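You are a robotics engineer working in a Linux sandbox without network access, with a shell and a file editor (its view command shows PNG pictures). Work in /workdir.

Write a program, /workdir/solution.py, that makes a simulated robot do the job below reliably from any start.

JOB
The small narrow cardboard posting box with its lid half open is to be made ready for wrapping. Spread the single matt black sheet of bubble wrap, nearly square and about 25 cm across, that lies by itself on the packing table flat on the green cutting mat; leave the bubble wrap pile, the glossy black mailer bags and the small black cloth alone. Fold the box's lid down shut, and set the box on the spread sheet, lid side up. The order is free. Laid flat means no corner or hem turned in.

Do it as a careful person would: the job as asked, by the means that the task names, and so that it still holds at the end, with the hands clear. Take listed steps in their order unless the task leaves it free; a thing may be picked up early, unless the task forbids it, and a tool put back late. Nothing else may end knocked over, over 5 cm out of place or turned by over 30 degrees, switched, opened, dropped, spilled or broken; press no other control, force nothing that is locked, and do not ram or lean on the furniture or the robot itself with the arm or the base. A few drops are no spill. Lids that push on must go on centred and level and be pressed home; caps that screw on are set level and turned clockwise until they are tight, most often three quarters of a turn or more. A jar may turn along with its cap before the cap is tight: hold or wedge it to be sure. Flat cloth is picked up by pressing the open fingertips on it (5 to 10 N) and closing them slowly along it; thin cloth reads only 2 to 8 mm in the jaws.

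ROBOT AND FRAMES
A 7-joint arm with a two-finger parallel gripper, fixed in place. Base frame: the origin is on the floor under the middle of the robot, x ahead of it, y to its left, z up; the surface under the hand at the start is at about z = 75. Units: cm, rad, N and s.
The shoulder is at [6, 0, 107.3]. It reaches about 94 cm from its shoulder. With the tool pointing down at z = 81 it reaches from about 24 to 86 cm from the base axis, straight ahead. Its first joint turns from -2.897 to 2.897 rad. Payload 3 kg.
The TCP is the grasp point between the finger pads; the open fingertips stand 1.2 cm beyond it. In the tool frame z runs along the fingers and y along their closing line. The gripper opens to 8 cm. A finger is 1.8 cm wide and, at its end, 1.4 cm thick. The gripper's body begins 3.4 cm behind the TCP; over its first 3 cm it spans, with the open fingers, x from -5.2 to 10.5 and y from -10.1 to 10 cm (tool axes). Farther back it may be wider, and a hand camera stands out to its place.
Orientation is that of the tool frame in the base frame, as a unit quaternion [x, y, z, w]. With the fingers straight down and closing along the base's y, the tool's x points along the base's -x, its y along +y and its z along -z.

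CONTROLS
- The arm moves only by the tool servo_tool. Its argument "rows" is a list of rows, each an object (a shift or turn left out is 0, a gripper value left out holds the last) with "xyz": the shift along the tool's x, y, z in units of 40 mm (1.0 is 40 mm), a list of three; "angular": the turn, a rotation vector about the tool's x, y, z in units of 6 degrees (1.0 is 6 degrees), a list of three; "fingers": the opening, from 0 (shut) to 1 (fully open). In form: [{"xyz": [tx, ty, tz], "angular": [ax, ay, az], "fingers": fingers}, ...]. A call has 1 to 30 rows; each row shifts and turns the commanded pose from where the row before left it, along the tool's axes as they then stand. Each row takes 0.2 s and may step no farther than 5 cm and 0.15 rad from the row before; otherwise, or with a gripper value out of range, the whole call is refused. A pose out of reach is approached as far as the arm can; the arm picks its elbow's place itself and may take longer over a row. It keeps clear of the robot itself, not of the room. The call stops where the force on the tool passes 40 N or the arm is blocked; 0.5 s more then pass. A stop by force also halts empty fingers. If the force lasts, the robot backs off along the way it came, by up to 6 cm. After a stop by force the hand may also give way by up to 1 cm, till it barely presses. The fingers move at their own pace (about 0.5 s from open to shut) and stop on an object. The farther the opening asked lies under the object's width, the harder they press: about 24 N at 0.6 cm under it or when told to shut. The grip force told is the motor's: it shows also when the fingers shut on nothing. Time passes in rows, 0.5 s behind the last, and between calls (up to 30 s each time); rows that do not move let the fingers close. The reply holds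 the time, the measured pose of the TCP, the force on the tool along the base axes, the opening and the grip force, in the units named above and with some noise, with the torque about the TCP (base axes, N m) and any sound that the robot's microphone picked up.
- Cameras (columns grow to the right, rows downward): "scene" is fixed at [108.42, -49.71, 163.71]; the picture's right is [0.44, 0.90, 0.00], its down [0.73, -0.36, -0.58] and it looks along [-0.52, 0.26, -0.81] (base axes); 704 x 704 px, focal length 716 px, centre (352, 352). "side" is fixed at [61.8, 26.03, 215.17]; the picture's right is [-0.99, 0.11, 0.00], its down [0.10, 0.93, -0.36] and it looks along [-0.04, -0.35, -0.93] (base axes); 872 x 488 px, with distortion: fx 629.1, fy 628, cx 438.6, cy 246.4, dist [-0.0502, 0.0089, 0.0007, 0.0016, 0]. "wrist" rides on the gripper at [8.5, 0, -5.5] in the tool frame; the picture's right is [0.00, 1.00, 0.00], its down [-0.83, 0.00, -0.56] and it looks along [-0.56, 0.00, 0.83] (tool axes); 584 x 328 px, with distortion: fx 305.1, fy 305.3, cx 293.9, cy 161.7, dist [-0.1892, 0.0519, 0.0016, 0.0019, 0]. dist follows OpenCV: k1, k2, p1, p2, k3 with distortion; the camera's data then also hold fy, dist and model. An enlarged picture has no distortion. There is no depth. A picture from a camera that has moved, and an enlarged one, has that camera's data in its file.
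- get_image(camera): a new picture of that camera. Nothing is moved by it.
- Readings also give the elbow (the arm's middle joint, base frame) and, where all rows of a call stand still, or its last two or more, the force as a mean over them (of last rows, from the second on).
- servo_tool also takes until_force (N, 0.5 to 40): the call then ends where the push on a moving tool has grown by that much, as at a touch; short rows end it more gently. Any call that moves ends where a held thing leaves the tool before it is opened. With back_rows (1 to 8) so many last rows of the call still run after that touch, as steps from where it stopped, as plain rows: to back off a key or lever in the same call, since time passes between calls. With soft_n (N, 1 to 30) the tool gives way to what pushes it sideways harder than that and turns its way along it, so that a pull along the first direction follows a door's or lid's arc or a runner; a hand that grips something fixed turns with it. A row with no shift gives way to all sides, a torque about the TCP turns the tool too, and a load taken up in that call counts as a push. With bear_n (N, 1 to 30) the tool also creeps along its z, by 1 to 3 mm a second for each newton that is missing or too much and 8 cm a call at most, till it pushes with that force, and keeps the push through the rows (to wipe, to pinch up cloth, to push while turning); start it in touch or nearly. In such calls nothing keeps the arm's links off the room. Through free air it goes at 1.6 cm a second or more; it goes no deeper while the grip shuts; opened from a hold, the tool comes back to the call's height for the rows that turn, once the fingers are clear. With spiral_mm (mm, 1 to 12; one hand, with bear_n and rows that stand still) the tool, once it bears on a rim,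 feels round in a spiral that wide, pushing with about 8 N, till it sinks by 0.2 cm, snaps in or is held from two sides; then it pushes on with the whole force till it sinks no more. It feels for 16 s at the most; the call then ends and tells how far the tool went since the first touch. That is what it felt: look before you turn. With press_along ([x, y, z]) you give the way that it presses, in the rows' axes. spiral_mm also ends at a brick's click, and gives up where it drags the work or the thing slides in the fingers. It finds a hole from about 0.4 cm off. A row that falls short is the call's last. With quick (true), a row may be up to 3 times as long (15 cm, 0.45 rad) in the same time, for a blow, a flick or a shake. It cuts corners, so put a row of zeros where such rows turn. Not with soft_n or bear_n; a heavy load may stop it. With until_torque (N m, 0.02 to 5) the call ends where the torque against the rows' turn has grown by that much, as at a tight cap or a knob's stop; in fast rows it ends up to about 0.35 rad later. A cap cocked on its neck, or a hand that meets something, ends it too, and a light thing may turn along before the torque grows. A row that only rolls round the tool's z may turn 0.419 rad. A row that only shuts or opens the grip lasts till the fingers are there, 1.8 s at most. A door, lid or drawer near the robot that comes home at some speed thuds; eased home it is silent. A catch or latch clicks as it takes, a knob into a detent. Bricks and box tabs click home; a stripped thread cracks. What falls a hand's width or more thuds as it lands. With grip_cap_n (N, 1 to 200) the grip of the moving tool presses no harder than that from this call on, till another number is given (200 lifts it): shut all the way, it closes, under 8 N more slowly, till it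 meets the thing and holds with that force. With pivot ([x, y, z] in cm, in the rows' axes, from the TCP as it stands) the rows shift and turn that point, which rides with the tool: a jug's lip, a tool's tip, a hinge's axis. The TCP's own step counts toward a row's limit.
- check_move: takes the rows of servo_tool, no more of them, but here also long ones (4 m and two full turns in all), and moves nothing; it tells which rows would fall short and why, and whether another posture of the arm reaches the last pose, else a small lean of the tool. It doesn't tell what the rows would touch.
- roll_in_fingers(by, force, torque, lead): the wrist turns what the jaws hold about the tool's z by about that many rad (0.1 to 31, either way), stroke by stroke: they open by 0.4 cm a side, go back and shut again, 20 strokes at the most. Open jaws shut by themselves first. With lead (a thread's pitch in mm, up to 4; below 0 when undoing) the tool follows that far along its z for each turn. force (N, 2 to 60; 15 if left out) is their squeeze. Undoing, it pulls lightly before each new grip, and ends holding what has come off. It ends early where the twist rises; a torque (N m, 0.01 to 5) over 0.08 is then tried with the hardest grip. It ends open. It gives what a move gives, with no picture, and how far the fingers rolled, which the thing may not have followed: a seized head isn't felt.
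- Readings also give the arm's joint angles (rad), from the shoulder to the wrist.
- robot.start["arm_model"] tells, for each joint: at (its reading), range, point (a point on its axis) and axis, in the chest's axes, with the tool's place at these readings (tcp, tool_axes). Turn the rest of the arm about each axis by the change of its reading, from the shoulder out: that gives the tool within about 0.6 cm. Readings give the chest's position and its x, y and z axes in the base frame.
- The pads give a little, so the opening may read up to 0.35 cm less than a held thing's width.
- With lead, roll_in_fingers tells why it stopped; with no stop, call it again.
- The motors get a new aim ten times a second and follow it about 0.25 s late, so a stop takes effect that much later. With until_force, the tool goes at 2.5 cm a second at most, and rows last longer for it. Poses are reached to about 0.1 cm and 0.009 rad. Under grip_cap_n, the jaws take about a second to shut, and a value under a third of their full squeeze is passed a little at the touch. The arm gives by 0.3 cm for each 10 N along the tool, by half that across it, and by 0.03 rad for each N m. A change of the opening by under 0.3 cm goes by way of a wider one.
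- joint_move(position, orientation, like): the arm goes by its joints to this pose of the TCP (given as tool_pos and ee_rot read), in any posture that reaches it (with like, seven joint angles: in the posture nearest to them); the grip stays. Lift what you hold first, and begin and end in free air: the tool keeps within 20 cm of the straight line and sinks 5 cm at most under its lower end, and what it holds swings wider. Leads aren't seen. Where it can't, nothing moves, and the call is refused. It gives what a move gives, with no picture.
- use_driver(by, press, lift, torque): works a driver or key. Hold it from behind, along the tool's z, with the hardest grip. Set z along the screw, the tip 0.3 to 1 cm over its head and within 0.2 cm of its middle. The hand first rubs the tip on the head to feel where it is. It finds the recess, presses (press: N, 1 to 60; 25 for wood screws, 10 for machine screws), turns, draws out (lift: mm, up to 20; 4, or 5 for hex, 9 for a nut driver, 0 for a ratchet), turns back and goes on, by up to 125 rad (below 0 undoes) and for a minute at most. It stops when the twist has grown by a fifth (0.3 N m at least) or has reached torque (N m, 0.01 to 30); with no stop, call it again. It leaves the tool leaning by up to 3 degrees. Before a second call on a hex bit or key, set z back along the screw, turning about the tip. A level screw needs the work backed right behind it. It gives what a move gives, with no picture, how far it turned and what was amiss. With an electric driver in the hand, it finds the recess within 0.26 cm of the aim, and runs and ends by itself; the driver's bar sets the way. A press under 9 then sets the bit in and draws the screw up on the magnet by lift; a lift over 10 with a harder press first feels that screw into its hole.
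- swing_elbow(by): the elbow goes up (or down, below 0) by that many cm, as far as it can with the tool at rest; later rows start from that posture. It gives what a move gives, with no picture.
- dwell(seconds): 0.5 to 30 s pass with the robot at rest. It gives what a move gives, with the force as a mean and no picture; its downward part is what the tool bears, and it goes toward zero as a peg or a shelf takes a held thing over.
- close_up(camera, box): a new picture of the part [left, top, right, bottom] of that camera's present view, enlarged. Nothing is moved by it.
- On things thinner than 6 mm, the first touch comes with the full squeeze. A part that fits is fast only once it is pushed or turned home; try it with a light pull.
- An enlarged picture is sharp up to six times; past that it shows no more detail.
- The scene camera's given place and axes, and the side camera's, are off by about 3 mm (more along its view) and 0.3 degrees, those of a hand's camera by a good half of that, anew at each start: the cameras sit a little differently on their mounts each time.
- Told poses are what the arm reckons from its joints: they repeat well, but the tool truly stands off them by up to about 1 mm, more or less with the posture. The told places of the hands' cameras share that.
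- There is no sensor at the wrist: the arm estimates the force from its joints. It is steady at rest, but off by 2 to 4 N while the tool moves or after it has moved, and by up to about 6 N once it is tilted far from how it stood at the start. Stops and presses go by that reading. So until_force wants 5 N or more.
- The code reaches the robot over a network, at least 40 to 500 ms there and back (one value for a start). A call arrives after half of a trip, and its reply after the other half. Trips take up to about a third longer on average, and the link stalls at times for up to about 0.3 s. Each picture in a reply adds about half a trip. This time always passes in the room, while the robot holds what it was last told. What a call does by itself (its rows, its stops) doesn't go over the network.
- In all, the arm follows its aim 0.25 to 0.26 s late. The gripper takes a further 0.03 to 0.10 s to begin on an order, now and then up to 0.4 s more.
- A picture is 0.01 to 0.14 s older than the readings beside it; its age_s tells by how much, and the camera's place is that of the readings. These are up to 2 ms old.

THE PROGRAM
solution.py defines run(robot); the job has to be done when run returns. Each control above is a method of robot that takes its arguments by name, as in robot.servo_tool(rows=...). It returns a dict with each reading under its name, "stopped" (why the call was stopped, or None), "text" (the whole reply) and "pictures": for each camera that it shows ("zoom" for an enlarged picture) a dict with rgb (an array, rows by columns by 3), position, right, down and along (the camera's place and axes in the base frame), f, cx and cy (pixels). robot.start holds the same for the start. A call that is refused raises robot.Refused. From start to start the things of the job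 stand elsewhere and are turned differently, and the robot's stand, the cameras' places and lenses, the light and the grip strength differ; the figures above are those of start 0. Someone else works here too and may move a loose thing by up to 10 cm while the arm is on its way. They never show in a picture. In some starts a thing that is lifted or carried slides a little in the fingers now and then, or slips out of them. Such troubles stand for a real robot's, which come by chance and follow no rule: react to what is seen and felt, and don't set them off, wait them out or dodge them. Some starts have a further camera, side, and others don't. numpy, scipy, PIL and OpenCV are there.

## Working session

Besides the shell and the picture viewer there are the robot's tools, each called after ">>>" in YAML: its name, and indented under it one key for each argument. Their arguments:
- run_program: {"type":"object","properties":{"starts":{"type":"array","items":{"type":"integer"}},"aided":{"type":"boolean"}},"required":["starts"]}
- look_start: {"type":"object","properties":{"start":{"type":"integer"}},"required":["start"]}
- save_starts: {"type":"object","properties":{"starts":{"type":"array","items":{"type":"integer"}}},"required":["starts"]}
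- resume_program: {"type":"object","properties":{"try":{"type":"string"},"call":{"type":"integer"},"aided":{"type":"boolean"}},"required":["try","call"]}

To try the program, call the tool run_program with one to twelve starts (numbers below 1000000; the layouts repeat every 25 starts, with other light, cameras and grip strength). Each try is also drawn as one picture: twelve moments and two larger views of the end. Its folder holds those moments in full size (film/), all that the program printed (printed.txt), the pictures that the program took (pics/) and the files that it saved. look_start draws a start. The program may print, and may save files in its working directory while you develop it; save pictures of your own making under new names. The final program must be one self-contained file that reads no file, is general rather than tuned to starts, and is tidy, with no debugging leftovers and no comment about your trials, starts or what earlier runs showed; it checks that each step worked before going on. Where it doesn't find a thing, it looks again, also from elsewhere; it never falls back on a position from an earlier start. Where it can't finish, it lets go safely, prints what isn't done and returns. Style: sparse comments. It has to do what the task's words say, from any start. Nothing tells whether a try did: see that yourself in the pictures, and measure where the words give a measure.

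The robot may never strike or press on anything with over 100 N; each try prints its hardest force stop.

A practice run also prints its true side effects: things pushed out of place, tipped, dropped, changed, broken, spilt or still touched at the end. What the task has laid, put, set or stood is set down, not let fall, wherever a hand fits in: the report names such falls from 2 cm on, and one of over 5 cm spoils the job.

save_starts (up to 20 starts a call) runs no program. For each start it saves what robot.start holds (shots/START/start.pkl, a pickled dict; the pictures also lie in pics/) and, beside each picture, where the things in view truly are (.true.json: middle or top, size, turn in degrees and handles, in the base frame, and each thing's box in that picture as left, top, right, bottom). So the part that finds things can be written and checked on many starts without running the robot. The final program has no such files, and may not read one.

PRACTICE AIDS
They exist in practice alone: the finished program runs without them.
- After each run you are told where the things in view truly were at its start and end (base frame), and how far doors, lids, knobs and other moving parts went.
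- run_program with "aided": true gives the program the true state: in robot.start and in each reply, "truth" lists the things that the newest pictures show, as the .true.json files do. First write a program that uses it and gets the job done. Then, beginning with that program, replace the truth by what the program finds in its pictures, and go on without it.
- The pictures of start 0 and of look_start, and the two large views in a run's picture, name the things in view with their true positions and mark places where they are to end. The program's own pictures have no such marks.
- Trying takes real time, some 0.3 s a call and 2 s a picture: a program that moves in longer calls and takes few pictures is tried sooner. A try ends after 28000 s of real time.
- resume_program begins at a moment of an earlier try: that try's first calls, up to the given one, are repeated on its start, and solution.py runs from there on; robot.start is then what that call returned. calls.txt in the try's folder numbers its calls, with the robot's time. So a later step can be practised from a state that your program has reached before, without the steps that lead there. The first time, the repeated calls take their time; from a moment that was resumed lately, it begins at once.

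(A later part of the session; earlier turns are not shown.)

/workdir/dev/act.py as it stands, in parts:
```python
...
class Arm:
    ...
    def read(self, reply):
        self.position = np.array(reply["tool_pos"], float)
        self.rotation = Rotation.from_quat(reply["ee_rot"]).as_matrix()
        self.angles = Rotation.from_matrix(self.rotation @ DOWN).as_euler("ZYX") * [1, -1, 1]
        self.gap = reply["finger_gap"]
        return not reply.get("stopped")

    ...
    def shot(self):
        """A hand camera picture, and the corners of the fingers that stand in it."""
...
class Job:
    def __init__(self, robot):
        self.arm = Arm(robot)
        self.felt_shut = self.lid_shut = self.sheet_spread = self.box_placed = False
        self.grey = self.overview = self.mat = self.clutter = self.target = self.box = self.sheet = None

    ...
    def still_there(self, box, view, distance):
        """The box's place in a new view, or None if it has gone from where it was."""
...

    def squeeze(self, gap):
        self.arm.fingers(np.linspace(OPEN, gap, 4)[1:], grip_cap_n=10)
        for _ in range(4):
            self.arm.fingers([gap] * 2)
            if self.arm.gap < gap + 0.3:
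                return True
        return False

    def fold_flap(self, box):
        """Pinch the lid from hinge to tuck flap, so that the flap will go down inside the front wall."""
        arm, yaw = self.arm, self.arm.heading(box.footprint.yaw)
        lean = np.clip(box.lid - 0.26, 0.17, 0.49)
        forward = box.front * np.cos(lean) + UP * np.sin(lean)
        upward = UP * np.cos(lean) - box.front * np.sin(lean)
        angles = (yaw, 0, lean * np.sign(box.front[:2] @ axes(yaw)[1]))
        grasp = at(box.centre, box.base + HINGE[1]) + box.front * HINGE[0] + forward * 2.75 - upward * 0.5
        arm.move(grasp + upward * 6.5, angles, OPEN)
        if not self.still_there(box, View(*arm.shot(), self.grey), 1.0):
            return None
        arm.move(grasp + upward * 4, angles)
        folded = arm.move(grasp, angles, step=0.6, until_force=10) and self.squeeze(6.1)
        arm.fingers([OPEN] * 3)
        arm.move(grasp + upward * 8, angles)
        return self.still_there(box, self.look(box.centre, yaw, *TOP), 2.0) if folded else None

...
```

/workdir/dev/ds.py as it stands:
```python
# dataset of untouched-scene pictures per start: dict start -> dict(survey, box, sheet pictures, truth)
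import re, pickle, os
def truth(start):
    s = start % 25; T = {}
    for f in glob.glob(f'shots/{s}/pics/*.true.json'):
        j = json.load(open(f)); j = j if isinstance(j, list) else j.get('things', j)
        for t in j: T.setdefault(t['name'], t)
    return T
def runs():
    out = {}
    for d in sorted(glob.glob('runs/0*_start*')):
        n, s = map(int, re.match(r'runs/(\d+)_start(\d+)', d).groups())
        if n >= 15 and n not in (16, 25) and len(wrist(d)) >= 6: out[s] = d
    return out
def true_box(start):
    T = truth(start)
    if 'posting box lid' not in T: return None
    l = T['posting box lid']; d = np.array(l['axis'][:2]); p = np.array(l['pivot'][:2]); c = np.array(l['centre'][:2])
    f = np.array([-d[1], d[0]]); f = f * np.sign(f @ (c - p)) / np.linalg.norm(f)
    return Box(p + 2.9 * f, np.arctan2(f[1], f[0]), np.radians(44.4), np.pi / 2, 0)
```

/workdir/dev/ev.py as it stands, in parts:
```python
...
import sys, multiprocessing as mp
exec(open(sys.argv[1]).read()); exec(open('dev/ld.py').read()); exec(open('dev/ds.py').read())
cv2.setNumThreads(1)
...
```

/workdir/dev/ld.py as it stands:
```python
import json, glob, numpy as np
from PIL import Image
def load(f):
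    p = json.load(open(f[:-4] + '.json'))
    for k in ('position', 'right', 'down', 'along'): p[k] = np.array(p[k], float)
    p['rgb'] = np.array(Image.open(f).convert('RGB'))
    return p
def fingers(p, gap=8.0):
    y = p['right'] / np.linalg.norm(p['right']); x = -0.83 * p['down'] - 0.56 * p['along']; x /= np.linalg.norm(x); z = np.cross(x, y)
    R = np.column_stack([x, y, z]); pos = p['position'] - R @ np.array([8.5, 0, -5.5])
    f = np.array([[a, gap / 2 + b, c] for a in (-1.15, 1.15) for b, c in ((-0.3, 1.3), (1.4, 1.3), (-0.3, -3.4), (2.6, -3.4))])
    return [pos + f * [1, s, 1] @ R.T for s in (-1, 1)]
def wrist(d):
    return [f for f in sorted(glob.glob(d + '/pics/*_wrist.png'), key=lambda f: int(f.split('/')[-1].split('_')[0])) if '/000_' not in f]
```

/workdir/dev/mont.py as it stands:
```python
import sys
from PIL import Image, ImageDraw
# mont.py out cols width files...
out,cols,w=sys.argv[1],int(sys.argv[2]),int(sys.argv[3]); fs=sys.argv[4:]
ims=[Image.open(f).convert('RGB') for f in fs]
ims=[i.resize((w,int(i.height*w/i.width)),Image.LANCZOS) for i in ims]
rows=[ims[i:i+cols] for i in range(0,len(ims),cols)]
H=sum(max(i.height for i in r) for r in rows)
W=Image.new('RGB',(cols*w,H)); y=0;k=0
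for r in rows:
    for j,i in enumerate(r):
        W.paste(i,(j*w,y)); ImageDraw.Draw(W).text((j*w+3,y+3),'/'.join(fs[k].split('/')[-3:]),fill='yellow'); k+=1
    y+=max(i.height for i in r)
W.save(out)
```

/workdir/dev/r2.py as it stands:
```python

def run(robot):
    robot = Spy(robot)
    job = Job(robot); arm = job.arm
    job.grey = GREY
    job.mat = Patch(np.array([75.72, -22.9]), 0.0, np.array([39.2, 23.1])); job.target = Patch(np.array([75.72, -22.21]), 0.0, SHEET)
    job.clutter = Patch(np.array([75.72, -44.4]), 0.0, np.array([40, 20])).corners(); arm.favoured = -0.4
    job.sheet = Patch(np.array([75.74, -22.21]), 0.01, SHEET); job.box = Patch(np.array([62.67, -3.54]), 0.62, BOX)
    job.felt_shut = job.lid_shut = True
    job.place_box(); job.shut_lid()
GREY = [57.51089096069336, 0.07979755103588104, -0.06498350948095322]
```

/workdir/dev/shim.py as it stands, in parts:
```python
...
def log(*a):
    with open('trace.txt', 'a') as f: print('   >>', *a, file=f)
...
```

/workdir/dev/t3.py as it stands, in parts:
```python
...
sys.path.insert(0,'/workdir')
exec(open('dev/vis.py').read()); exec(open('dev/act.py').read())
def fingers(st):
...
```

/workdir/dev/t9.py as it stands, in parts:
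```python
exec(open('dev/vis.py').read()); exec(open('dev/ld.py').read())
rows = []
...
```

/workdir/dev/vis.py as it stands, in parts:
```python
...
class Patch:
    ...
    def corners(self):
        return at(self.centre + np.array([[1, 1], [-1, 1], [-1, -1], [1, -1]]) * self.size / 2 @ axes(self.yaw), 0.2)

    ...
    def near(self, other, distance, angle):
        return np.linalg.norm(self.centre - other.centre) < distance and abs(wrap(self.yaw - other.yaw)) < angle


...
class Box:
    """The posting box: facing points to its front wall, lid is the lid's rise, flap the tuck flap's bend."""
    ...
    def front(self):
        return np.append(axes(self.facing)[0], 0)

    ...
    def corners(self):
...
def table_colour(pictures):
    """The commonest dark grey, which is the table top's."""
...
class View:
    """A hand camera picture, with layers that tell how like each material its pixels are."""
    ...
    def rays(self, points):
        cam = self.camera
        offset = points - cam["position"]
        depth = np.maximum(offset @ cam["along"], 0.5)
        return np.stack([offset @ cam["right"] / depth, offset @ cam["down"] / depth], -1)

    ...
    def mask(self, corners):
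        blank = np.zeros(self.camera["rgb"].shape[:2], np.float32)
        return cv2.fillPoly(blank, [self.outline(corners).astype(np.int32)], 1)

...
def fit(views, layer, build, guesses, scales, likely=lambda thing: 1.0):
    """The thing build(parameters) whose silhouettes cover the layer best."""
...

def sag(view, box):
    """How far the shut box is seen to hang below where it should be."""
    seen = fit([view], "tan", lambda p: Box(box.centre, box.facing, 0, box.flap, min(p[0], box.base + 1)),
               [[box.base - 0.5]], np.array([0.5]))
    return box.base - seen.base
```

>>> resume_program:
  try: "033_start122"
  call: 57
  aided: true

```text
start 122: the program ran to its end; ended at 201 s after 64 calls; force stops 0; side effects: none; picture: runs/035_start122/film.png
truly, at the start (base frame, cm): bubble wrap sheet middle [41.0, 11.0, 75.2], its own corners [[53.7, 22.0, 75.2], [28.7, 22.5, 75.2], [28.3, 0.0, 75.2], [53.3, -0.5, 75.2]], 100% lying open; cutting mat top [77.0, -22.0, 75.2], turned 180.0 degrees; posting box lid middle [61.5, -1.9, 80.7], turned to 45.6 degrees (shut 90.0, open 0.0); posting box middle [62.0, -2.7, 75.1], turned -54.0 degrees; tuck flap middle [63.2, -4.3, 81.7], turned to 90.0 degrees (shut 0.0, open 105.0); lid ear middle [55.7, -7.4, 79.4], turned to 90.0 degrees (shut 0.0, open 90.0); corner tab middle [54.6, -6.4, 76.9], turned to 90.0 degrees (shut 0.0, open 90.0); corner tab middle [56.2, -8.6, 76.9], turned to 90.0 degrees (shut 0.0, open 90.0); box near end wall middle [55.2, -7.6, 76.6], turned to 90.0 degrees (shut 0.0, open 90.0); box back wall middle [60.3, -0.3, 76.9], turned to 90.0 degrees (shut 0.0, open 90.0); lid ear middle [68.5, 1.9, 79.4], turned to 90.0 degrees (shut 0.0, open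 90.0); box front wall middle [63.7, -5.1, 76.8], turned to 90.0 degrees (shut 0.0, open 90.0); corner tab middle [67.8, 3.2, 76.9], turned to 90.0 degrees (shut 0.0, open 90.0); corner tab middle [69.4, 1.0, 76.9], turned to 90.0 degrees (shut 0.0, open 90.0); box far end wall middle [68.8, 2.2, 76.6], turned to 90.0 degrees (shut 0.0, open 90.0); clear plastic bag middle [51.3, -21.1, 75.3], its own corners [[54.8, -10.5, 75.5], [45.7, -11.4, 75.1], [47.8, -32.3, 75.1], [57.0, -31.4, 75.5]], 100% lying open
truly, at the end (base frame, cm): bubble wrap sheet middle [75.8, -22.0, 75.4], its own corners [[88.1, -10.6, 75.4], [63.1, -10.9, 75.4], [63.4, -33.4, 75.4], [88.4, -33.0, 75.4]], 100% lying open; cutting mat top [77.0, -22.0, 75.2], turned 180.0 degrees; posting box lid middle [75.7, -22.1, 79.3], turned to 90.0 degrees (shut 90.0, open 0.0); posting box middle [75.7, -22.1, 75.7], turned -179.0 degrees; tuck flap middle [73.3, -22.1, 78.0], turned to 104.9 degrees (shut 0.0, open 105.0); clear plastic bag middle [51.3, -21.1, 75.3], its own corners [[54.8, -10.5, 75.5], [45.7, -11.4, 75.1], [47.8, -32.3, 75.1], [57.0, -31.4, 75.5]], 100% lying open; box front wall middle [72.7, -22.1, 77.4], turned to 90.0 degrees (shut 0.0, open 90.0); clear plastic bag middle [48.5, -21.3, 75.8], its own corners [[50.9, -10.4, 76.0], [42.0, -12.3, 76.3], [46.2, -32.8, 75.3], [55.2, -30.9, 75.9]], 100% lying open; clear plastic bag middle [48.7, -21.6, 75.5], its own corners [[49.2, -10.4, 75.4], [40.8, -13.8, 76.4], [48.2, -33.2, 75.3], [56.7, -30.0, 75.9]], 100% lying open; clear plastic bag middle [48.2, -25.1, 76.1], its own corners [[47.5, -13.9, 76.1], [39.5, -18.2, 76.5], [49.1, -36.7, 76.1], [57.2, -32.5, 76.2]], 100% lying open; lid ear middle [75.9, -14.1, 77.7], turned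 to 90.0 degrees (shut 0.0, open 90.0); box near end wall middle [75.6, -13.7, 77.2], turned to 90.0 degrees (shut 0.0, open 90.0); brown rectangular glasses middle [55.8, -36.8, 76.8], turned -180.0 degrees; cutting mat middle [73.5, -25.9, 75.1], turned 180.0 degrees; right temple arm middle [56.4, -37.3, 76.3], turned to 87.6 degrees (shut 88.0, open 0.0); box back wall middle [78.6, -22.0, 77.6], turned to 90.0 degrees (shut 0.0, open 90.0)
truly, parts that move: posting box lid turns from 90 (shut) to 0 (open) degrees: 45.6 at the start, 45.6 to 90 on the way, 90 at the end; tuck flap turns from 0 (shut) to 105 (open) degrees: 90 at the start, 90 to 105 on the way, 104.9 at the end; lid ear turns from 0 (shut) to 90 (open) degrees: 90 at the start, 90 to 90 on the way, 90 at the end; corner tab turns from 0 (shut) to 90 (open) degrees: 90 at the start, 90 to 90 on the way, 90 at the end; corner tab turns from 0 (shut) to 90 (open) degrees: 90 at the start, 90 to 90 on the way, 90 at the end; box near end wall turns from 0 (shut) to 90 (open) degrees: 90 at the start, 90 to 90 on the way, 90 at the end; box back wall turns from 0 (shut) to 90 (open) degrees: 90 at the start, 81.9 to 90 on the way, 90 at the end; lid ear turns from 0 (shut) to 90 (open) degrees: 90 at the start, 90 to 90 on the way, 90 at the end
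```

```bash
cd /workdir && grep -v "move look\|PIC find_box\|track" runs/035_start122/trace.txt | sed 's/sheet \[.*//' | cut -c1-150; python - <<'E'
import pickle, numpy as np
from PIL import Image
L=pickle.load(open('/workdir/runs/035_start122/log.pkl','rb'))[1]
ims=[l[1]['rgb'] for l in L if l[0]=='box_in_hand']
while len(ims)%3: ims.append(0*ims[0])
Image.fromarray(np.vstack([np.hstack(ims[i:i+3]) for i in range(0,len(ims),3)])).resize((1168,int(328*len(ims)/3*2/3))).save('/workdir/pics/m.png')
E
```

```text
   >> box [62.67 -3.54] [-54.2   3.2 106. ] [0.93, 0.9, 0.91]
7 move carry_box 117.9 [62.71, -3.56, 82.94] [-0.6, 0.9, 1.3] 8.0 None []
8 PIC carry_box  pivot [60.9, -1.1, 78.7] {'tuck flap': 105.0} 
9 move carry_box 121.4 [62.67, -3.62, 76.99] [-0.9, -0.7, 1.7] 8.0 None []
10 fingers carry_box 124.7 [62.67, -3.61, 77.0] [-1.0, -0.4, 1.4] 6.08 None []
11 move carry_box 127.2 [62.66, -3.46, 80.89] [0.6, -0.6, -0.9] 4.45 stopped in row 4: the held thing left the tool; the commanded pose is now the mea
   >> set down [62.66 -3.46 80.89] 4.45
12 fingers carry_box 128.7 [62.66, -3.46, 80.89] [0.4, -0.6, -0.9] 8.0 None []
13 move rise 130.4 [62.67, -3.45, 86.92] [-0.5, -0.8, -0.3] 8.0 None []
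   >> box [62.7  -3.51] [-54.8   2.8 106. ] [0.93, 0.89, 0.91]
20 move carry_box 139.7 [62.74, -3.45, 82.96] [-0.2, -1.0, 1.3] 8.0 None []
21 PIC carry_box  pivot [60.9, -1.1, 78.7] {'tuck flap': 105.0} 
22 move carry_box 143.3 [62.71, -3.44, 77.01] [-0.5, 0.3, 1.0] 8.0 None []
23 fingers carry_box 146.6 [62.7, -3.44, 77.01] [-0.9, 0.3, 0.9] 6.08 None []
24 move carry_box 148.1 [62.69, -3.54, 80.88] [0.8, -0.4, -0.2] 6.08 None []
25 PIC box_in_hand  pivot [60.9, -1.2, 82.6] {'tuck flap': 105.0} 
   >> sag 0.01 0.92
26 move carry_box 150.0 [64.55, -6.22, 80.88] [-0.2, 0.5, 0.7] 6.08 None []
27 PIC box_in_hand  pivot [63.6, -3.4, 82.6] {'tuck flap': 105.0} 
   >> sag 0.18 0.88
28 move carry_box 152.1 [66.47, -8.86, 80.98] [0.7, 0.3, 0.1] 6.08 None []
29 PIC box_in_hand  pivot [66.4, -5.9, 82.6] {'tuck flap': 105.0} 
   >> sag 0.18 0.82
30 move carry_box 154.0 [68.28, -11.52, 80.84] [0.3, -1.0, -0.5] 6.08 None []
31 PIC box_in_hand  pivot [69.1, -8.7, 82.6] {'tuck flap': 104.9} 
   >> sag 0.16 0.56
32 move carry_box 155.9 [70.18, -14.11, 80.95] [-0.2, 0.3, -0.4] 6.08 None []
33 PIC box_in_hand  pivot [71.8, -11.7, 82.6] {'tuck flap': 104.9} 
   >> sag 0.13 0.89
34 move carry_box 158.0 [71.98, -16.92, 80.87] [-0.2, 0.1, 0.8] 6.08 None []
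35 PIC box_in_hand  pivot [74.3, -15.1, 82.6] {'tuck flap': 104.9} 
   >> sag 0.14 0.54
36 move carry_box 159.9 [73.88, -19.55, 80.97] [0.5, 0.2, -1.0] 6.08 None []
37 PIC box_in_hand  pivot [76.6, -18.5, 82.6] {'tuck flap': 104.9} 
   >> sag 0.3 0.67
38 move carry_box 162.0 [75.76, -22.16, 80.93] [-1.4, 1.2, 0.7] 6.08 None []
39 PIC box_in_hand  pivot [78.7, -22.1, 82.6] {'tuck flap': 104.9} 
   >> sag 0.22 0.63
40 move carry_box 165.7 [75.81, -22.2, 77.04] [0.6, -0.1, 2.4] 6.1 None []
   >> set down [ 75.81 -22.2   77.04] 6.1
41 fingers carry_box 167.2 [75.79, -22.19, 77.02] [0.7, -0.3, 0.8] 8.0 None []
42 move rise 169.3 [75.69, -22.21, 87.03] [0.1, -0.5, -0.6] 8.0 None []
   >> box [ 75.75 -21.99] [  0.6   4.8 106. ] [0.87, 0.82, 0.83]
   >> box [ 75.75 -22.01] [  0.6   4.8 106. ] [0.86, 0.79, 0.87]
55 move press_lid 187.3 [75.81, -22.13, 83.25] [-0.1, -0.1, 0.5] 0.0 None []
56 move press_lid 191.7 [75.93, -22.07, 80.72] [-0.4, -0.6, 0.4] 0.0 None []
57 move press_lid 193.3 [75.97, -22.0, 80.58] [-0.9, -0.6, 1.0] 0.0 stopped in row 4: the force on the tool changed by as much as was asked; the comma
   >> press True 5.03
58 move rise 194.4 [75.91, -21.95, 86.91] [0.8, -0.8, -0.6] 0.0 None []
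   >> box [ 75.7  -21.96] [ 0.7  4.7 94.4] [0.79, 0.8, 0.86]Traceback (most recent call last):
  File "<stdin>", line 3, in <module>
FileNotFoundError: [Errno 2] No such file or directory: '/workdir/runs/035_start122/log.pkl'
```

View /workdir/pics/m.png

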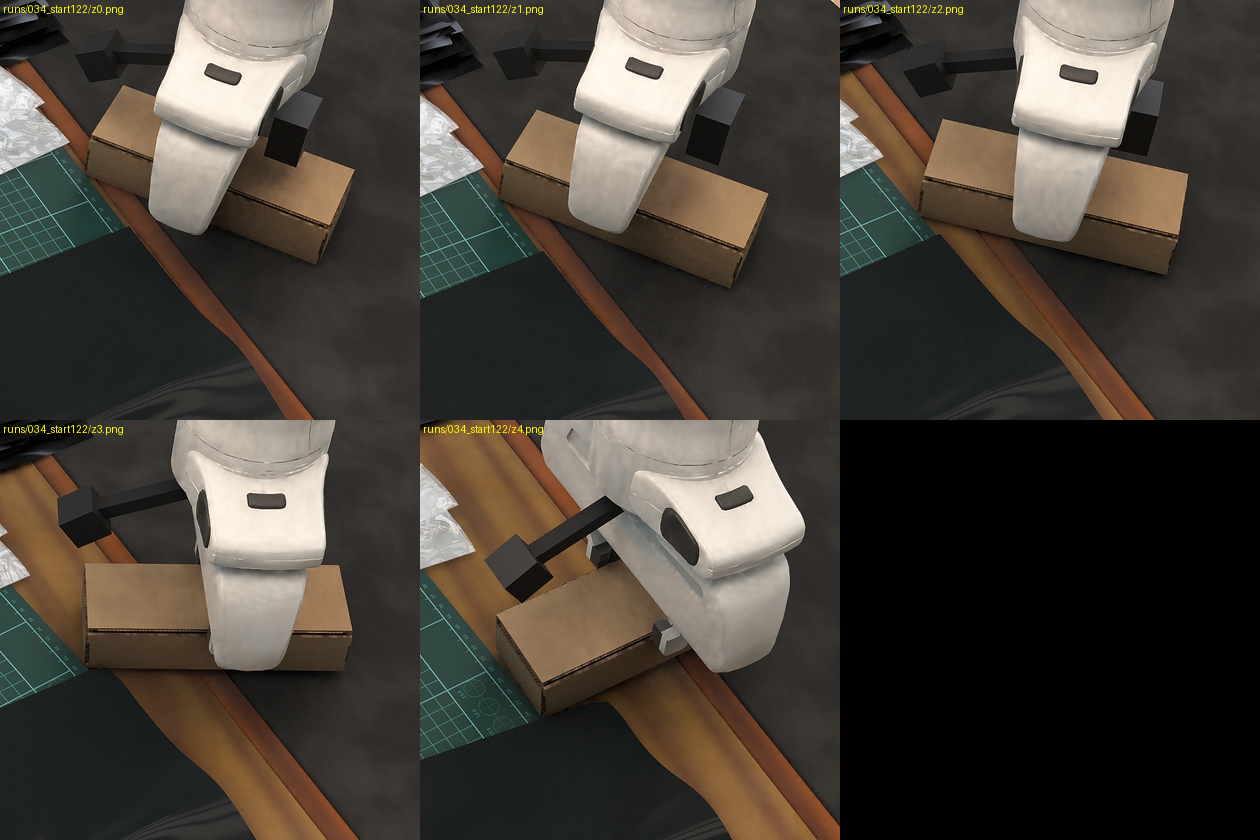

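```bash
cd /workdir && cat > dev/t10.py <<'E'
# in-hand pictures of a run with the tan layer: python dev/t10.py runDir [greyRun]
import sys
exec(open('dev/vis.py').read()); exec(open('dev/ld.py').read())
d=sys.argv[1]; g=table_colour([load(f) for f in wrist(sys.argv[-1])[:2]])
P=[p for p in map(load,wrist(d)) if p['position'][2]<87]
ims=[]
for p in P[-8:]:
    v=View(p,fingers(p,6.1),g); ims+=[p['rgb'],np.repeat((v.layers['tan']*255).astype(np.uint8)[...,None],3,2)]
while len(ims)%4: ims.append(0*ims[0])
Image.fromarray(np.vstack([np.hstack(ims[i:i+4]) for i in range(0,len(ims),4)])).resize((1168,41*len(ims))).save('pics/m.png')
E
python dev/t10.py runs/035_start122 runs/033_start122
```

```text
(no output)
```

View /workdir/pics/m.png

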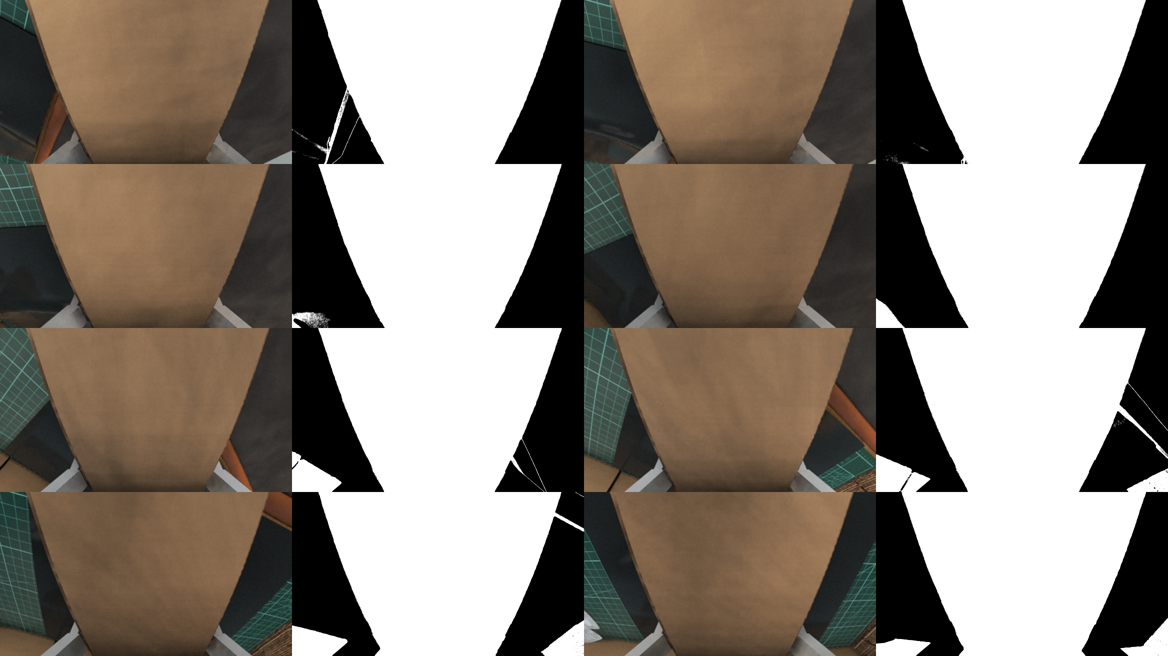

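```bash
cd /workdir && python - <<'E'
s=open('dev/vis.py').read()
old=s[s.index('def sag('):]
new='''def sag(view, box):
    """How far the shut box is seen to hang below where it should be."""
    seen = fit([view], "tan", lambda p: Box(box.centre + p[0] * box.front[:2], box.facing, 0, box.flap, p[1]),
               [[0, box.base - 0.5]], np.array([0.2, 0.5]))
    return box.base - seen.base
'''
open('dev/vis.py','w').write(s.replace(old,new))
s=open('dev/act.py').read()
s=s.replace('''    def squeeze(self, gap):''','''    def under_hand(self, box):
        """Whether the box is still below the hand; an alarm that has proved false there is not heeded again."""
        if self.still_there(box, View(*self.arm.shot(), self.grey), 1.0):
            return True
        earlier, self.alarm = self.alarm, box.footprint
        return earlier is not None and earlier.near(self.alarm, 0.5, 0.05)

    def squeeze(self, gap):''')
s=s.replace('''        if not self.still_there(box, View(*arm.shot(), self.grey), 1.0):
''','''        if not self.under_hand(box):
''')
s=s.replace("self.target = self.box = self.sheet = None","self.target = self.box = self.sheet = self.alarm = None")
open('dev/act.py','w').write(s)
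E
sed -i 's/n not in (16, 25)/n not in (16, 25, 34, 35, 36, 37)/' dev/ds.py
time python dev/ev.py dev/vis.py > pics/ev1.txt; cut -c1-250 pics/ev1.txt | sed 's/  */ /g'
```

```text
 1 lvl 55 | sheet 0.94 e0.0 | box 0.99 e1.0 | mat 0.88 [ 76. -22.4] [39.3 23. ] g 0.06 0.82 | top 0.97 e0.21 0.8 lid 43 flap 91 c 0.83 hov 0.84 e9.03 | over 0.95 e0.29 0.4 [25.2 22.7] fill 1.00 low e0.25 0.4
 2 lvl 57 | sheet 0.93 e0.5 | box 0.97 e0.8 | mat 0.91 [ 75.8 -18. ] [39.1 23.2] g 0.09 0.73 | top 0.96 e0.38 0.1 lid 45 flap 93 c 0.91 hov 0.95 e0.10 | over 0.96 e0.31 0.4 [25.1 22.5] fill 1.00 low e0.17 0.5
 3 lvl 44 | sheet 0.94 e0.7 | box 0.97 e1.0 | mat 0.89 [ 75.9 -22.8] [39.3 23.2] g 0.14 0.81 | top 0.97 e0.27 -0.2 lid 45 flap 90 c 0.91 hov 0.93 e0.15 | over 0.95 e0.33 -0.1 [25.1 22.6] fill 1.00 low e0.27 0.0
 4 lvl 63 | sheet 0.95 e1.1 | box 0.97 e0.9 | mat 0.91 [ 75.9 -17.9] [39.3 23.2] g 0.08 0.72 | top 0.94 e0.31 0.0 lid 48 flap 89 c 0.90 hov 0.91 e0.13 | over 0.95 e0.44 0.3 [25.1 22.5] fill 1.00 low e0.31 0.5
 5 lvl 74 | sheet 0.91 e0.0 | box 0.98 e0.8 | mat 0.89 [ 75.9 -22.6] [39.4 23. ] g 0.09 0.81 | top 0.96 e0.24 -0.2 lid 47 flap 84 c 0.88 hov 0.94 e0.29 | over 0.89 e0.07 0.1 [25.4 22.8] fill 1.00 low e0.13 0.1
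 6 lvl 63 | sheet 0.94 e0.5 | box 0.97 e1.0 | mat 0.92 [ 76.1 -23.1] [39.8 23.5] g 0.11 0.83 | top 0.96 e0.39 -0.2 lid 49 flap 82 c 0.84 hov 0.86 e0.19 | over 0.96 e0.34 -0.0 [25.5 22.9] fill 1.00 low e0.35 0.1
 7 lvl 45 | sheet 0.92 e0.7 | box 1.00 e1.0 | mat 0.90 [ 75.8 -22.5] [39.2 23.2] g 0.14 0.81 | top 0.97 e0.11 -0.1 lid 45 flap 90 c 0.90 hov 0.95 e0.09 | over 0.94 e0.07 0.1 [25.1 22.6] fill 1.00 low e0.06 0.3
 8 lvl 56 | sheet 0.94 e0.0 | box 1.00 e0.9 | mat 0.90 [ 75.6 -22.5] [39.2 23.2] g 0.10 0.80 | top 0.99 e0.17 -0.2 lid 47 flap 88 c 0.84 hov 0.94 e0.15 | over 0.98 e0.08 0.3 [25.2 22.6] fill 1.00 low e0.13 0.3
 9 lvl 57 | sheet 0.83 e0.5 | box 0.96 e0.6 | mat 0.85 [ 75.8 -22.7] [39.1 23.2] g 0.11 0.82 | top 0.97 e0.20 0.1 lid 43 flap 92 c 0.93 | over 0.86 e0.21 0.1 [25.1 22.6] fill 1.00
 10 lvl 64 | sheet 0.89 e0.0 | box 1.00 e0.9 | mat 0.89 [ 75.8 -22.8] [39.7 23.4] g 0.12 0.81 | top 0.97 e0.20 -0.3 lid 47 flap 88 c 0.88 hov 0.93 e6.69 | over 0.90 e0.07 0.1 [25.3 22.7] fill 1.00 low e0.09 0.0
 12 lvl 58 | sheet 0.90 e0.5 | box 0.98 e1.0 | mat 0.88 [ 75.9 -22.6] [39.4 23.3] g 0.09 0.81 | top 0.96 e0.27 -0.0 lid 48 flap 85 c 0.88 hov 0.86 e0.24 | over 0.90 e0.27 -0.0 [25.4 22.8] fill 1.00 low e0.28 -0.0
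 13 lvl 61 | sheet 0.84 e0.7 | box 0.97 e0.4 | mat 0.83 [ 75.8 -17.8] [39.2 23.2] g 0.09 0.75 | top 0.95 e0.13 0.4 lid 45 flap 91 c 0.89 hov 0.80 e0.05 | over 0.83 e0.10 0.2 [25.2 22.6] fill 1.00 low e0.05 0.3
 15 lvl 52 | sheet 0.91 e0.7 | box 0.95 e0.4 | mat 0.79 [ 75.9 -27.6] [39.3 23.1] g 0.07 0.82 | top 0.97 e0.07 0.3 lid 45 flap 91 c 0.88 hov 0.94 e0.15 | over 0.91 e0.10 0.2 [25. 22.5] fill 1.00 low e0.10 -0.1
 16 lvl 57 | sheet 0.87 e1.1 | box 1.00 e0.1 | mat 0.88 [ 75.3 -27.5] [39.1 23.1] g 0.08 0.82 | top 0.98 e0.47 -0.1 lid 58 flap 11 c 0.72 | over 0.90 e0.40 0.4 [24.9 22.5] fill 1.00 low e5.66 14.5
 17 lvl 59 | sheet 0.86 e0.7 | box 0.99 e1.0 | mat 0.87 [ 75.5 -22.3] [38.8 23. ] g 0.12 0.85 | top 0.92 e0.07 0.0 lid 43 flap 94 c 0.88 hov 0.91 e0.36 | over 0.85 e0.13 0.5 [25. 22.4] fill 1.00 low e0.25 0.5
 18 lvl 56 | sheet 0.97 e0.5 | box 0.98 e1.2 | mat 0.77 [ 75.9 -22.3] [39.1 23. ] g 0.10 0.82 | top 0.97 e0.23 0.4 lid 45 flap 90 c 0.89 hov 0.96 e0.10 | over 0.97 e0.35 0.2 [25.1 22.5] fill 1.00 low e0.30 0.4
 38 lvl 53 | sheet 0.78 e0.0 | box 0.98 e0.4 | mat 0.86 [ 75.8 -17.5] [39.2 23.3] g 0.07 0.73 | over 0.77 e0.25 0.2 [25.2 22.6] fill 1.00 low e0.26 0.3
 39 lvl 59 | sheet 0.69 e0.7 | box 0.97 e0.4 | mat 0.88 [ 75.7 -22.7] [39.4 23.3] g 0.09 0.82 | top 0.95 e0.22 0.1 lid 47 flap 88 c 0.78 hov 0.83 e0.14 | over 0.81 e0.04 0.4 [25.3 22.7] fill 1.00 low e0.04 0.1
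 44 lvl 54 | sheet 0.85 e0.7 | box 0.97 e0.7 | mat 0.87 [ 76. -22.5] [39.4 23.2] g 0.11 0.81 | top 0.94 e0.17 0.3 lid 46 flap 90 c 0.89 hov 0.79 e0.34 | over 0.86 e0.21 0.2 [25.1 22.6] fill 1.00 low e0.20 0.0
 45 lvl 49 | sheet 0.94 e0.0 | box 0.99 e0.2 | mat 0.90 [ 75.8 -22.4] [39.1 23.1] g 0.11 0.86 | top 0.98 e0.20 0.1 lid 47 flap 90 c 0.93 hov 0.83 e0.24 | over 0.96 e0.11 0.3 [25.1 22.6] fill 1.00 low e0.12 0.3
 47 lvl 61 | sheet 0.88 e0.5 | box 0.96 e1.2 | mat 0.88 [ 75.8 -22.7] [39.1 23.1] g 0.08 0.84 | top 0.94 e0.12 -0.2 lid 46 flap 90 c 0.87 hov 0.95 e0.04 | over 0.87 e0.06 0.0 [25.1 22.5] fill 1.00 low e0.06 0.1
 49 lvl 55 | sheet 0.79 e1.1 | box 0.95 e1.2 | mat 0.87 [ 76.4 -22.8] [39.4 23.3] g 0.08 0.81 | top 0.95 e0.43 -0.1 lid 48 flap 90 c 0.81 hov 0.81 e0.23 | over 0.84 e0.60 0.2 [25.2 22.7] fill 1.00 low e0.55 0.1
 50 lvl 55 | sheet 0.78 e0.0 | box 1.00 e0.6 | mat 0.90 [ 75.7 -22.5] [39.2 23.2] g 0.12 0.81 | top 0.98 e0.06 0.5 lid 46 flap 90 c 0.90 hov 0.96 e0.06 | over 0.82 e0.03 0.3 [25.1 22.6] fill 1.00 low e0.11 0.2
 51 lvl 57 | sheet 0.86 e0.5 | box 1.00 e1.0 | mat 0.89 [ 75.7 -22.6] [39.4 23.2] g 0.09 0.81 | top 0.97 e0.28 0.2 lid 48 flap 87 c 0.92 hov 0.89 e0.13 | over 0.85 e0.13 0.2 [25.2 22.7] fill 1.00 low e0.10 0.3
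 52 lvl 61 | sheet 0.95 e0.5 | box 0.94 e0.8 | mat 0.91 [ 75.9 -17.9] [39.5 23.4] g 0.11 0.72 | top 0.96 e0.17 -0.1 lid 49 flap 85 c 0.89 hov 0.90 e0.17 | over 0.95 e0.27 -0.0 [25.4 22.8] fill 1.00 low e0.24 0.2
 53 lvl 59 | sheet 0.92 e0.5 | box 0.99 e1.3 | mat 0.88 [ 75.8 -22.5] [39. 23.] g 0.08 0.83 | top 0.97 e0.18 -0.0 lid 46 flap 90 c 0.92 hov 0.96 e0.12 | over 0.92 e0.17 0.1 [25. 22.5] fill 1.00 low e0.11 0.1
 54 lvl 62 | sheet 0.94 e0.7 | box 0.97 e1.3 | mat 0.91 [ 76.1 -17.9] [39.4 23.3] g 0.09 0.71 | top 0.94 e0.27 -0.1 lid 47 flap 89 c 0.91 hov 0.93 e0.15 | over 0.93 e0.43 0.1 [25.2 22.7] fill 1.00 low e0.41 0.1
 55 lvl 52 | sheet 0.90 e0.7 | box 0.99 e0.9 | mat 0.91 [ 75.9 -22.9] [39.3 23.2] g 0.08 0.80 | top 0.98 e0.31 -0.2 lid 47 flap 88 c 0.90 hov 0.93 e0.13 | over 0.90 e0.25 -0.2 [25.2 22.7] fill 1.00 low e0.30 -0.1
 56 lvl 49 | sheet 0.87 e0.0 | box 0.97 e1.5 | mat 0.90 [ 75.7 -22.4] [39.2 23.2] g 0.11 0.82 | top 0.98 e0.16 -0.1 lid 47 flap 89 c 0.90 hov 0.89 e0.17 | over 0.88 e0.11 0.2 [25.1 22.6] fill 1.00 low e0.14 0.1
 57 lvl 53 | sheet 0.84 e0.5 | box 0.99 e0.6 | mat 0.89 [ 75.9 -22.6] [39.2 23.1] g 0.10 0.82 | top 0.97 e0.08 -0.1 lid 45 flap 91 c 0.92 hov 0.96 e0.19 | over 0.87 e0.20 0.2 [25.1 22.5] fill 1.00 low e0.13 0.4
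 58 lvl 56 | sheet 0.68 e0.5 | box 1.00 e0.9 | mat 0.87 [ 75.8 -22.7] [39.2 23.3] g 0.07 0.81 | top 0.98 e0.16 -0.2 lid 47 flap 89 c 0.76 hov 0.87 e0.20 | over 0.77 e0.01 0.5 [25.2 22.5] fill 1.00 low e0.11 0.1
 60 lvl 67 | sheet 0.87 e0.5 | box 1.00 e0.9 | mat 0.86 [ 75.8 -22.7] [39.3 23.1] g 0.08 0.82 | top 0.96 e0.11 -0.4 lid 48 flap 87 c 0.84 hov 0.91 e0.09 | over 0.86 e0.02 -0.1 [25.2 22.6] fill 1.00 low e0.06 -0.1
 61 lvl 47 | sheet 0.84 e0.7 | box 0.98 e0.4 | mat 0.88 [ 76. -22.8] [39.3 23.2] g 0.08 0.81 | top 0.95 e0.20 -0.1 lid 46 flap 89 c 0.84 hov 0.90 e0.36 | over 0.89 e0.23 0.3 [25.1 22.6] fill 1.00 low e0.17 0.3
 62 lvl 53 | sheet 0.90 e0.0 | box 0.97 e0.6 | mat 0.88 [ 75.8 -22.5] [39.4 23.2] g 0.10 0.81 | top 0.97 e0.11 0.2 lid 46 flap 90 c 0.90 hov 0.88 e0.07 | over 0.91 e0.08 0.2 [25.2 22.7] fill 1.00 low e0.13 0.2
 63 lvl 74 | sheet 0.85 e0.5 | box 0.97 e0.6 | mat 0.79 [ 75.2 -17.7] [38.6 22.9] g 0.10 0.76 | top 0.98 e0.29 0.5 lid 42 flap 95 c 0.84 hov 0.85 e0.26 | over 0.89 e0.52 0.4 [24.8 22.3] fill 1.00 low e0.50 0.3
 64 lvl 68 | sheet 0.96 e0.7 | box 0.97 e0.2 | mat 0.88 [ 75.9 -22.8] [39.4 23.1] g 0.11 0.82 | top 0.95 e0.12 -0.1 lid 46 flap 88 c 0.84 hov 0.91 e0.08 | over 0.95 e0.14 0.1 [25.2 22.7] fill 1.00 low e0.20 0.2
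 65 lvl 52 | sheet 0.78 e0.7 | box 0.96 e0.4 | mat 0.84 [ 76. -27.8] [39.5 23.3] g 0.09 0.82 | top 0.96 e0.25 -0.0 lid 46 flap 89 c 0.83 hov 0.94 e0.08 | over 0.78 e0.34 -0.3 [25.1 22.6] fill 1.00 low e0.31 -0.1
 66 lvl 55 | sheet 0.90 e0.7 | box 1.00 e0.6 | mat 0.89 [ 75.6 -27.9] [39.4 23.3] g 0.07 0.82 | top 0.98 e0.28 -0.3 lid 47 flap 88 c 0.92 hov 0.94 e0.19 | over 0.91 e0.16 0.0 [25.1 22.6] fill 1.00 low e0.15 -0.0
 68 lvl 56 | sheet 0.80 e0.7 | box 0.98 e1.4 | mat 0.78 [ 75.6 -22.8] [39.2 23. ] g 0.08 0.82 | top 0.97 e0.24 0.3 lid 45 flap 91 c 0.87 hov 0.97 e0.07 | over 0.83 e0.28 0.3 [25.1 22.6] fill 1.00 low e0.20 0.1
 69 lvl 61 | sheet 0.81 e0.7 | box 0.95 e0.3 | mat 0.83 [ 75.4 -22.6] [39.1 23.1] g 0.11 0.82 | top 0.96 e0.03 -0.0 lid 44 flap 93 c 0.83 hov 0.87 e0.49 | over 0.87 e0.07 -0.2 [25.1 22.5] fill 1.00 low e0.07 -0.2
 70 lvl 50 | sheet 0.92 e0.7 | box 0.98 e0.2 | mat 0.89 [ 75.9 -22.8] [39.4 23.3] g 0.09 0.87 | top 0.95 e0.02 0.0 lid 46 flap 87 c 0.84 hov 0.83 e0.11
 71 lvl 66 | sheet 0.88 e0.5 | box 0.98 e0.5 | mat 0.82 [ 75.5 -27.9] [39.6 23.5] g 0.12 0.81 | top 0.97 e0.45 -0.2 lid 47 flap 88 c 0.88 hov 0.85 e0.15 | over 0.89 e0.24 0.3 [25.3 22.7] fill 1.00 low e0.10 0.1
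 72 lvl 52 | sheet 0.91 e0.5 | box 0.96 e1.2 | mat 0.86 [ 75.6 -22.6] [39.1 23.2] g 0.10 0.83 | top 0.97 e0.09 -0.1 lid 45 flap 89 c 0.88 hov 0.97 e0.14 | over 0.96 e0.11 0.2 [25.1 22.6] fill 1.00 low e0.03 0.1
 73 lvl 71 | sheet 0.89 e0.5 | box 0.99 e0.4 | mat 0.89 [ 75.6 -17.5] [38.9 23. ] g 0.05 0.71 | top 0.96 e0.25 -0.1 lid 43 flap 92 c 0.72 hov 0.94 e0.28
 74 lvl 70 | sheet 0.83 e0.5 | box 0.96 e1.2 | mat 0.85 [ 75.9 -22.7] [39.5 23.3] g 0.08 0.82 | top 0.95 e0.15 -0.0 lid 46 flap 90 c 0.86 hov 0.84 e0.43 | over 0.86 e0.31 0.1 [25.2 22.6] fill 1.00 low e0.31 0.2
 75 lvl 51 | sheet 0.86 e0.7 | box 1.00 e1.1 | mat 0.91 [ 76.1 -23. ] [39.5 23.2] g 0.10 0.81 | top 0.98 e0.21 0.2 lid 48 flap 85 c 0.80 hov 0.94 e0.19 | over 0.87 e0.45 -0.0 [25.2 22.7] fill 1.00 low e0.38 0.1
 77 lvl 55 | sheet 0.92 e0.5 | box 0.96 e0.8 | mat 0.89 [ 75.7 -17.7] [39.4 23.3] g 0.11 0.73 | over 0.94 e0.10 0.2 [25.3 22.7] fill 1.00 low e0.10 0.1
 79 lvl 59 | sheet 0.76 e0.0 | box 0.97 e0.8 | mat 0.91 [ 75.8 -17.7] [39.3 23.2] g 0.08 0.73 | top 0.93 e0.24 0.0 lid 48 flap 85 c 0.79 hov 0.78 e0.30 | over 0.73 e0.05 0.1 [25.4 22.8] fill 1.00 low e0.06 0.3
 84 lvl 58 | sheet 0.92 e0.5 | box 0.96 e0.5 | mat 0.85 [ 75.5 -22.6] [39.2 23.1] g 0.10 0.82 | top 0.97 e0.09 -0.1 lid 46 flap 89 c 0.84 hov 0.94 e0.12 | over 0.93 e0.16 0.0 [25.2 22.6] fill 1.00 low e0.09 0.0
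 92 lvl 60 | sheet 0.86 e0.5 | box 0.98 e1.3 | mat 0.87 [ 75.7 -22.4] [38.9 22.9] g 0.09 0.85 | top 0.91 e0.24 0.1 lid 43 flap 92 c 0.91 hov 0.96 e0.08 | over 0.90 e0.21 0.2 [25. 22.6] fill 1.00 low e0.27 0.1
 104 lvl 61 | sheet 0.80 e0.7 | box 0.97 e1.3 | mat 0.90 [ 75.9 -17.9] [39.2 23.1] g 0.07 0.72 | top 0.95 e0.16 0.0 lid 47 flap 87 c 0.81 hov 0.90 e0.15 | over 0.86 e0.34 0.1 [25.2 22.7] fill 1.00 low e0.37 0.1
 122 lvl 57 | sheet 0.83 e0.7 | box 0.96 e1.2 | mat 0.89 [ 75.7 -22.8] [39.3 23.3] g 0.13 0.83 | top 0.95 e0.12 -0.3 lid 47 flap 89 c 0.88 hov 0.94 e0.11 | over 0.83 e0.12 -0.0 [25.3 22.9] fill 1.00 low e0.09 0.1
 127 lvl 51 | sheet 0.77 e0.0 | box 0.97 e0.8 | mat 0.90 [ 75.6 -17.6] [39.1 23.2] g 0.08 0.73 | top 0.97 e0.01 0.1 lid 45 flap 91 c 0.91 hov 0.92 e0.14 | over 0.81 e0.11 0.3 [25. 22.6] fill 0.98 low e0.08 0.2
 129 lvl 63 | sheet 0.83 e0.0 | box 0.97 e0.3 | mat 0.90 [ 75.7 -17.5] [39.1 23.2] g 0.09 0.71 | top 0.95 e0.22 0.0 lid 47 flap 88 c 0.87 hov 0.90 e0.14 | over 0.84 e0.14 0.1 [25.1 22.7] fill 1.00 low e0.07 0.1
 171 lvl 64 | sheet 0.90 e0.7 | box 0.98 e0.5 | mat 0.77 [ 75.7 -27.6] [39. 23.] g 0.10 0.82 | top 0.98 e0.27 -0.0 lid 43 flap 93 c 0.84 hov 0.79 e0.31 | over 0.91 e0.23 0.2 [24.9 22.5] fill 1.00 low e0.18 0.2
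 194 lvl 49 | sheet 0.89 e0.0 | box 0.97 e0.7 | mat 0.88 [ 76. -22.5] [39.2 23.2] g 0.08 0.81 | top 0.94 e0.16 0.2 lid 46 flap 88 c 0.85 hov 0.84 e0.27 | over 0.90 e0.28 -0.0 [25.2 22.8] fill 1.00 low e0.26 -0.1
real	1m37.408s
user	3m5.804s
sys	0m1.838s
```

```bash
cd /workdir && python - <<'E'
exec(open('dev/vis.py').read()); exec(open('dev/ld.py').read()); exec(open('dev/ds.py').read())
R=runs()
rows=[]
for s,d in sorted(R.items()):
    fs=wrist(d)[:7]; P=[load(f) for f in fs]; tb=true_box(s)
    if tb is None: continue
    grey=table_colour(P[:2]); best=[]
    for p in P[2:5]:
        v=View(p,fingers(p),grey); m=cv2.erode(v.mask(tb.corners())*v.seen,np.ones((9,9)))>0
        best.append(p['rgb'][m])
    px=np.concatenate(best).astype(float); top=px[px[:,1]>=np.percentile(px[:,1],80)]
    rows.append((np.median(top,0),s,grey))
for c,s,g in sorted(rows,key=lambda r:-r[0][1])[:8]+sorted(rows,key=lambda r:r[0][1])[:3]: print(s,c,np.round(g,2),'r-b',round(np.log((c[0]+2)/(c[2]+2))-g[1]+g[2],2))
E
python dev/mont.py pics/m.png 3 390 $(ls runs/027_start73/pics/*_wrist.png | sort -t/ -k4 -n | sed -n 2,7p)
```

```text
73 [255. 226. 171.] [ 7.155e+01  7.000e-02 -1.000e-01] r-b 0.23
5 [229. 195. 159.] [7.453e+01 1.000e-02 1.000e-02] r-b 0.36
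63 [213. 182. 138.] [ 7.448e+01  2.000e-02 -6.000e-02] r-b 0.36
1 [217. 180. 134.] [ 5.582e+01  5.000e-02 -6.000e-02] r-b 0.37
53 [211. 178. 151.] [5.992e+01 2.000e-02 5.000e-02] r-b 0.36
71 [187. 175. 144.] [ 6.693e+01 -1.100e-01  4.000e-02] r-b 0.4
64 [200. 168. 130.] [ 6.865e+01  2.000e-02 -2.000e-02] r-b 0.38
92 [196. 166. 133.] [6.036e+01 2.000e-02 0.000e+00] r-b 0.37
61 [147. 115.  86.] [47.97  0.06 -0.05] r-b 0.42
194 [142. 116.  86.] [ 4.957e+01  3.000e-02 -5.000e-02] r-b 0.41
49 [139. 118.  92.] [55.2 -0.   0. ] r-b 0.41
```

View /workdir/pics/m.png

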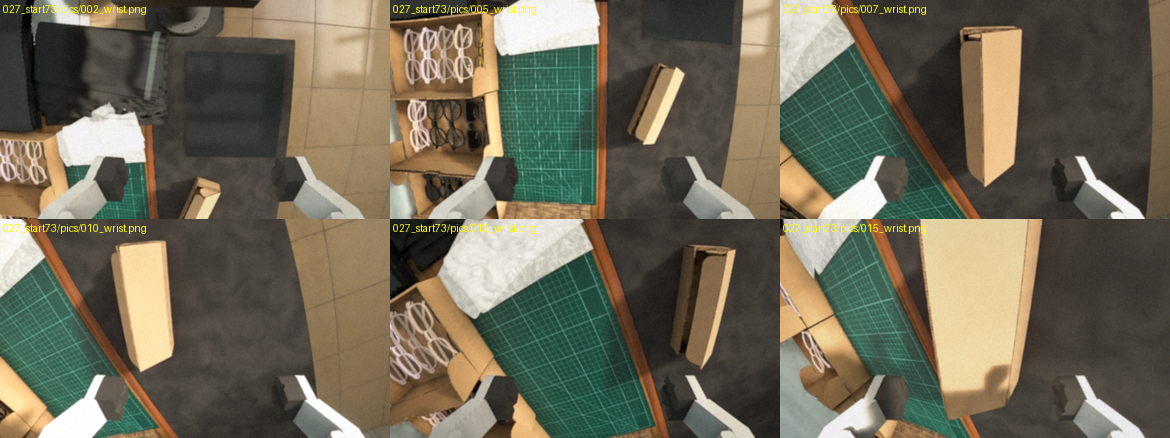

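```bash
cd /workdir && python dev/mont.py pics/m.png 4 300 $(for s in 38 104 194 129 39 127; do ls runs/033_start$s/pics/*_wrist.png | sort -t/ -k4 -n | sed -n 2,3p; done) && python - <<'E'
import numpy as np
A=np.load('/workdir/pics/screen.npy')
for j,n in enumerate(['level','range','tintrange','tint','box/table','sheet/table','wristlevel','wristtint'],1):
    o=np.argsort(A[:,j]); f=lambda k:' '.join('%d:%.2f'%(A[i,0],A[i,j]) for i in k)
    print(n,'| low',f(o[:3]),'| med %.2f'%np.median(A[:,j]),'| high',f(o[::-1][:7]),'| 70/73',A[-2:,j].round(2))
E
```

```text
level | low 176:41.08 131:42.61 168:43.15 | med 59.08 | high 73:87.23 102:84.33 128:84.11 150:81.32 116:79.62 135:78.05 27:75.58 | 70/73 [69.02 87.23]
range | low 141:1.18 12:1.18 178:1.18 | med 1.25 | high 38:3.14 104:2.85 194:2.77 129:2.41 171:2.29 122:2.20 39:2.11 | 70/73 [1.25 1.21]
tintrange | low 156:0.02 15:0.02 178:0.02 | med 0.03 | high 39:0.31 194:0.28 127:0.26 162:0.23 122:0.23 38:0.21 128:0.19 | 70/73 [0.04 0.05]
tint | low 135:-0.11 105:-0.10 180:-0.10 | med 0.05 | high 103:0.27 73:0.23 70:0.23 17:0.21 30:0.19 131:0.18 176:0.18 | 70/73 [0.23 0.23]
box/table | low 150:1.81 121:2.06 163:2.06 | med 2.47 | high 22:3.66 117:3.40 108:3.30 32:3.28 157:3.13 166:3.09 1:2.98 | 70/73 [2.15 2.84]
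sheet/table | low 16:0.66 20:0.68 100:0.68 | med 0.84 | high 4:1.30 146:1.23 26:1.22 192:1.21 122:1.21 0:1.20 170:1.18 | 70/73 [0.81 0.89]
wristlevel | low 112:51.00 116:51.00 132:51.00 | med 75.00 | high 155:137.00 9:124.00 5:123.00 12:110.00 120:109.00 180:107.00 125:106.00 | 70/73 [79. 75.]
wristtint | low 102:-0.30 182:-0.22 146:-0.16 | med 0.03 | high 104:0.47 172:0.38 125:0.36 33:0.35 20:0.29 155:0.27 8:0.18 | 70/73 [0.06 0.06]
```

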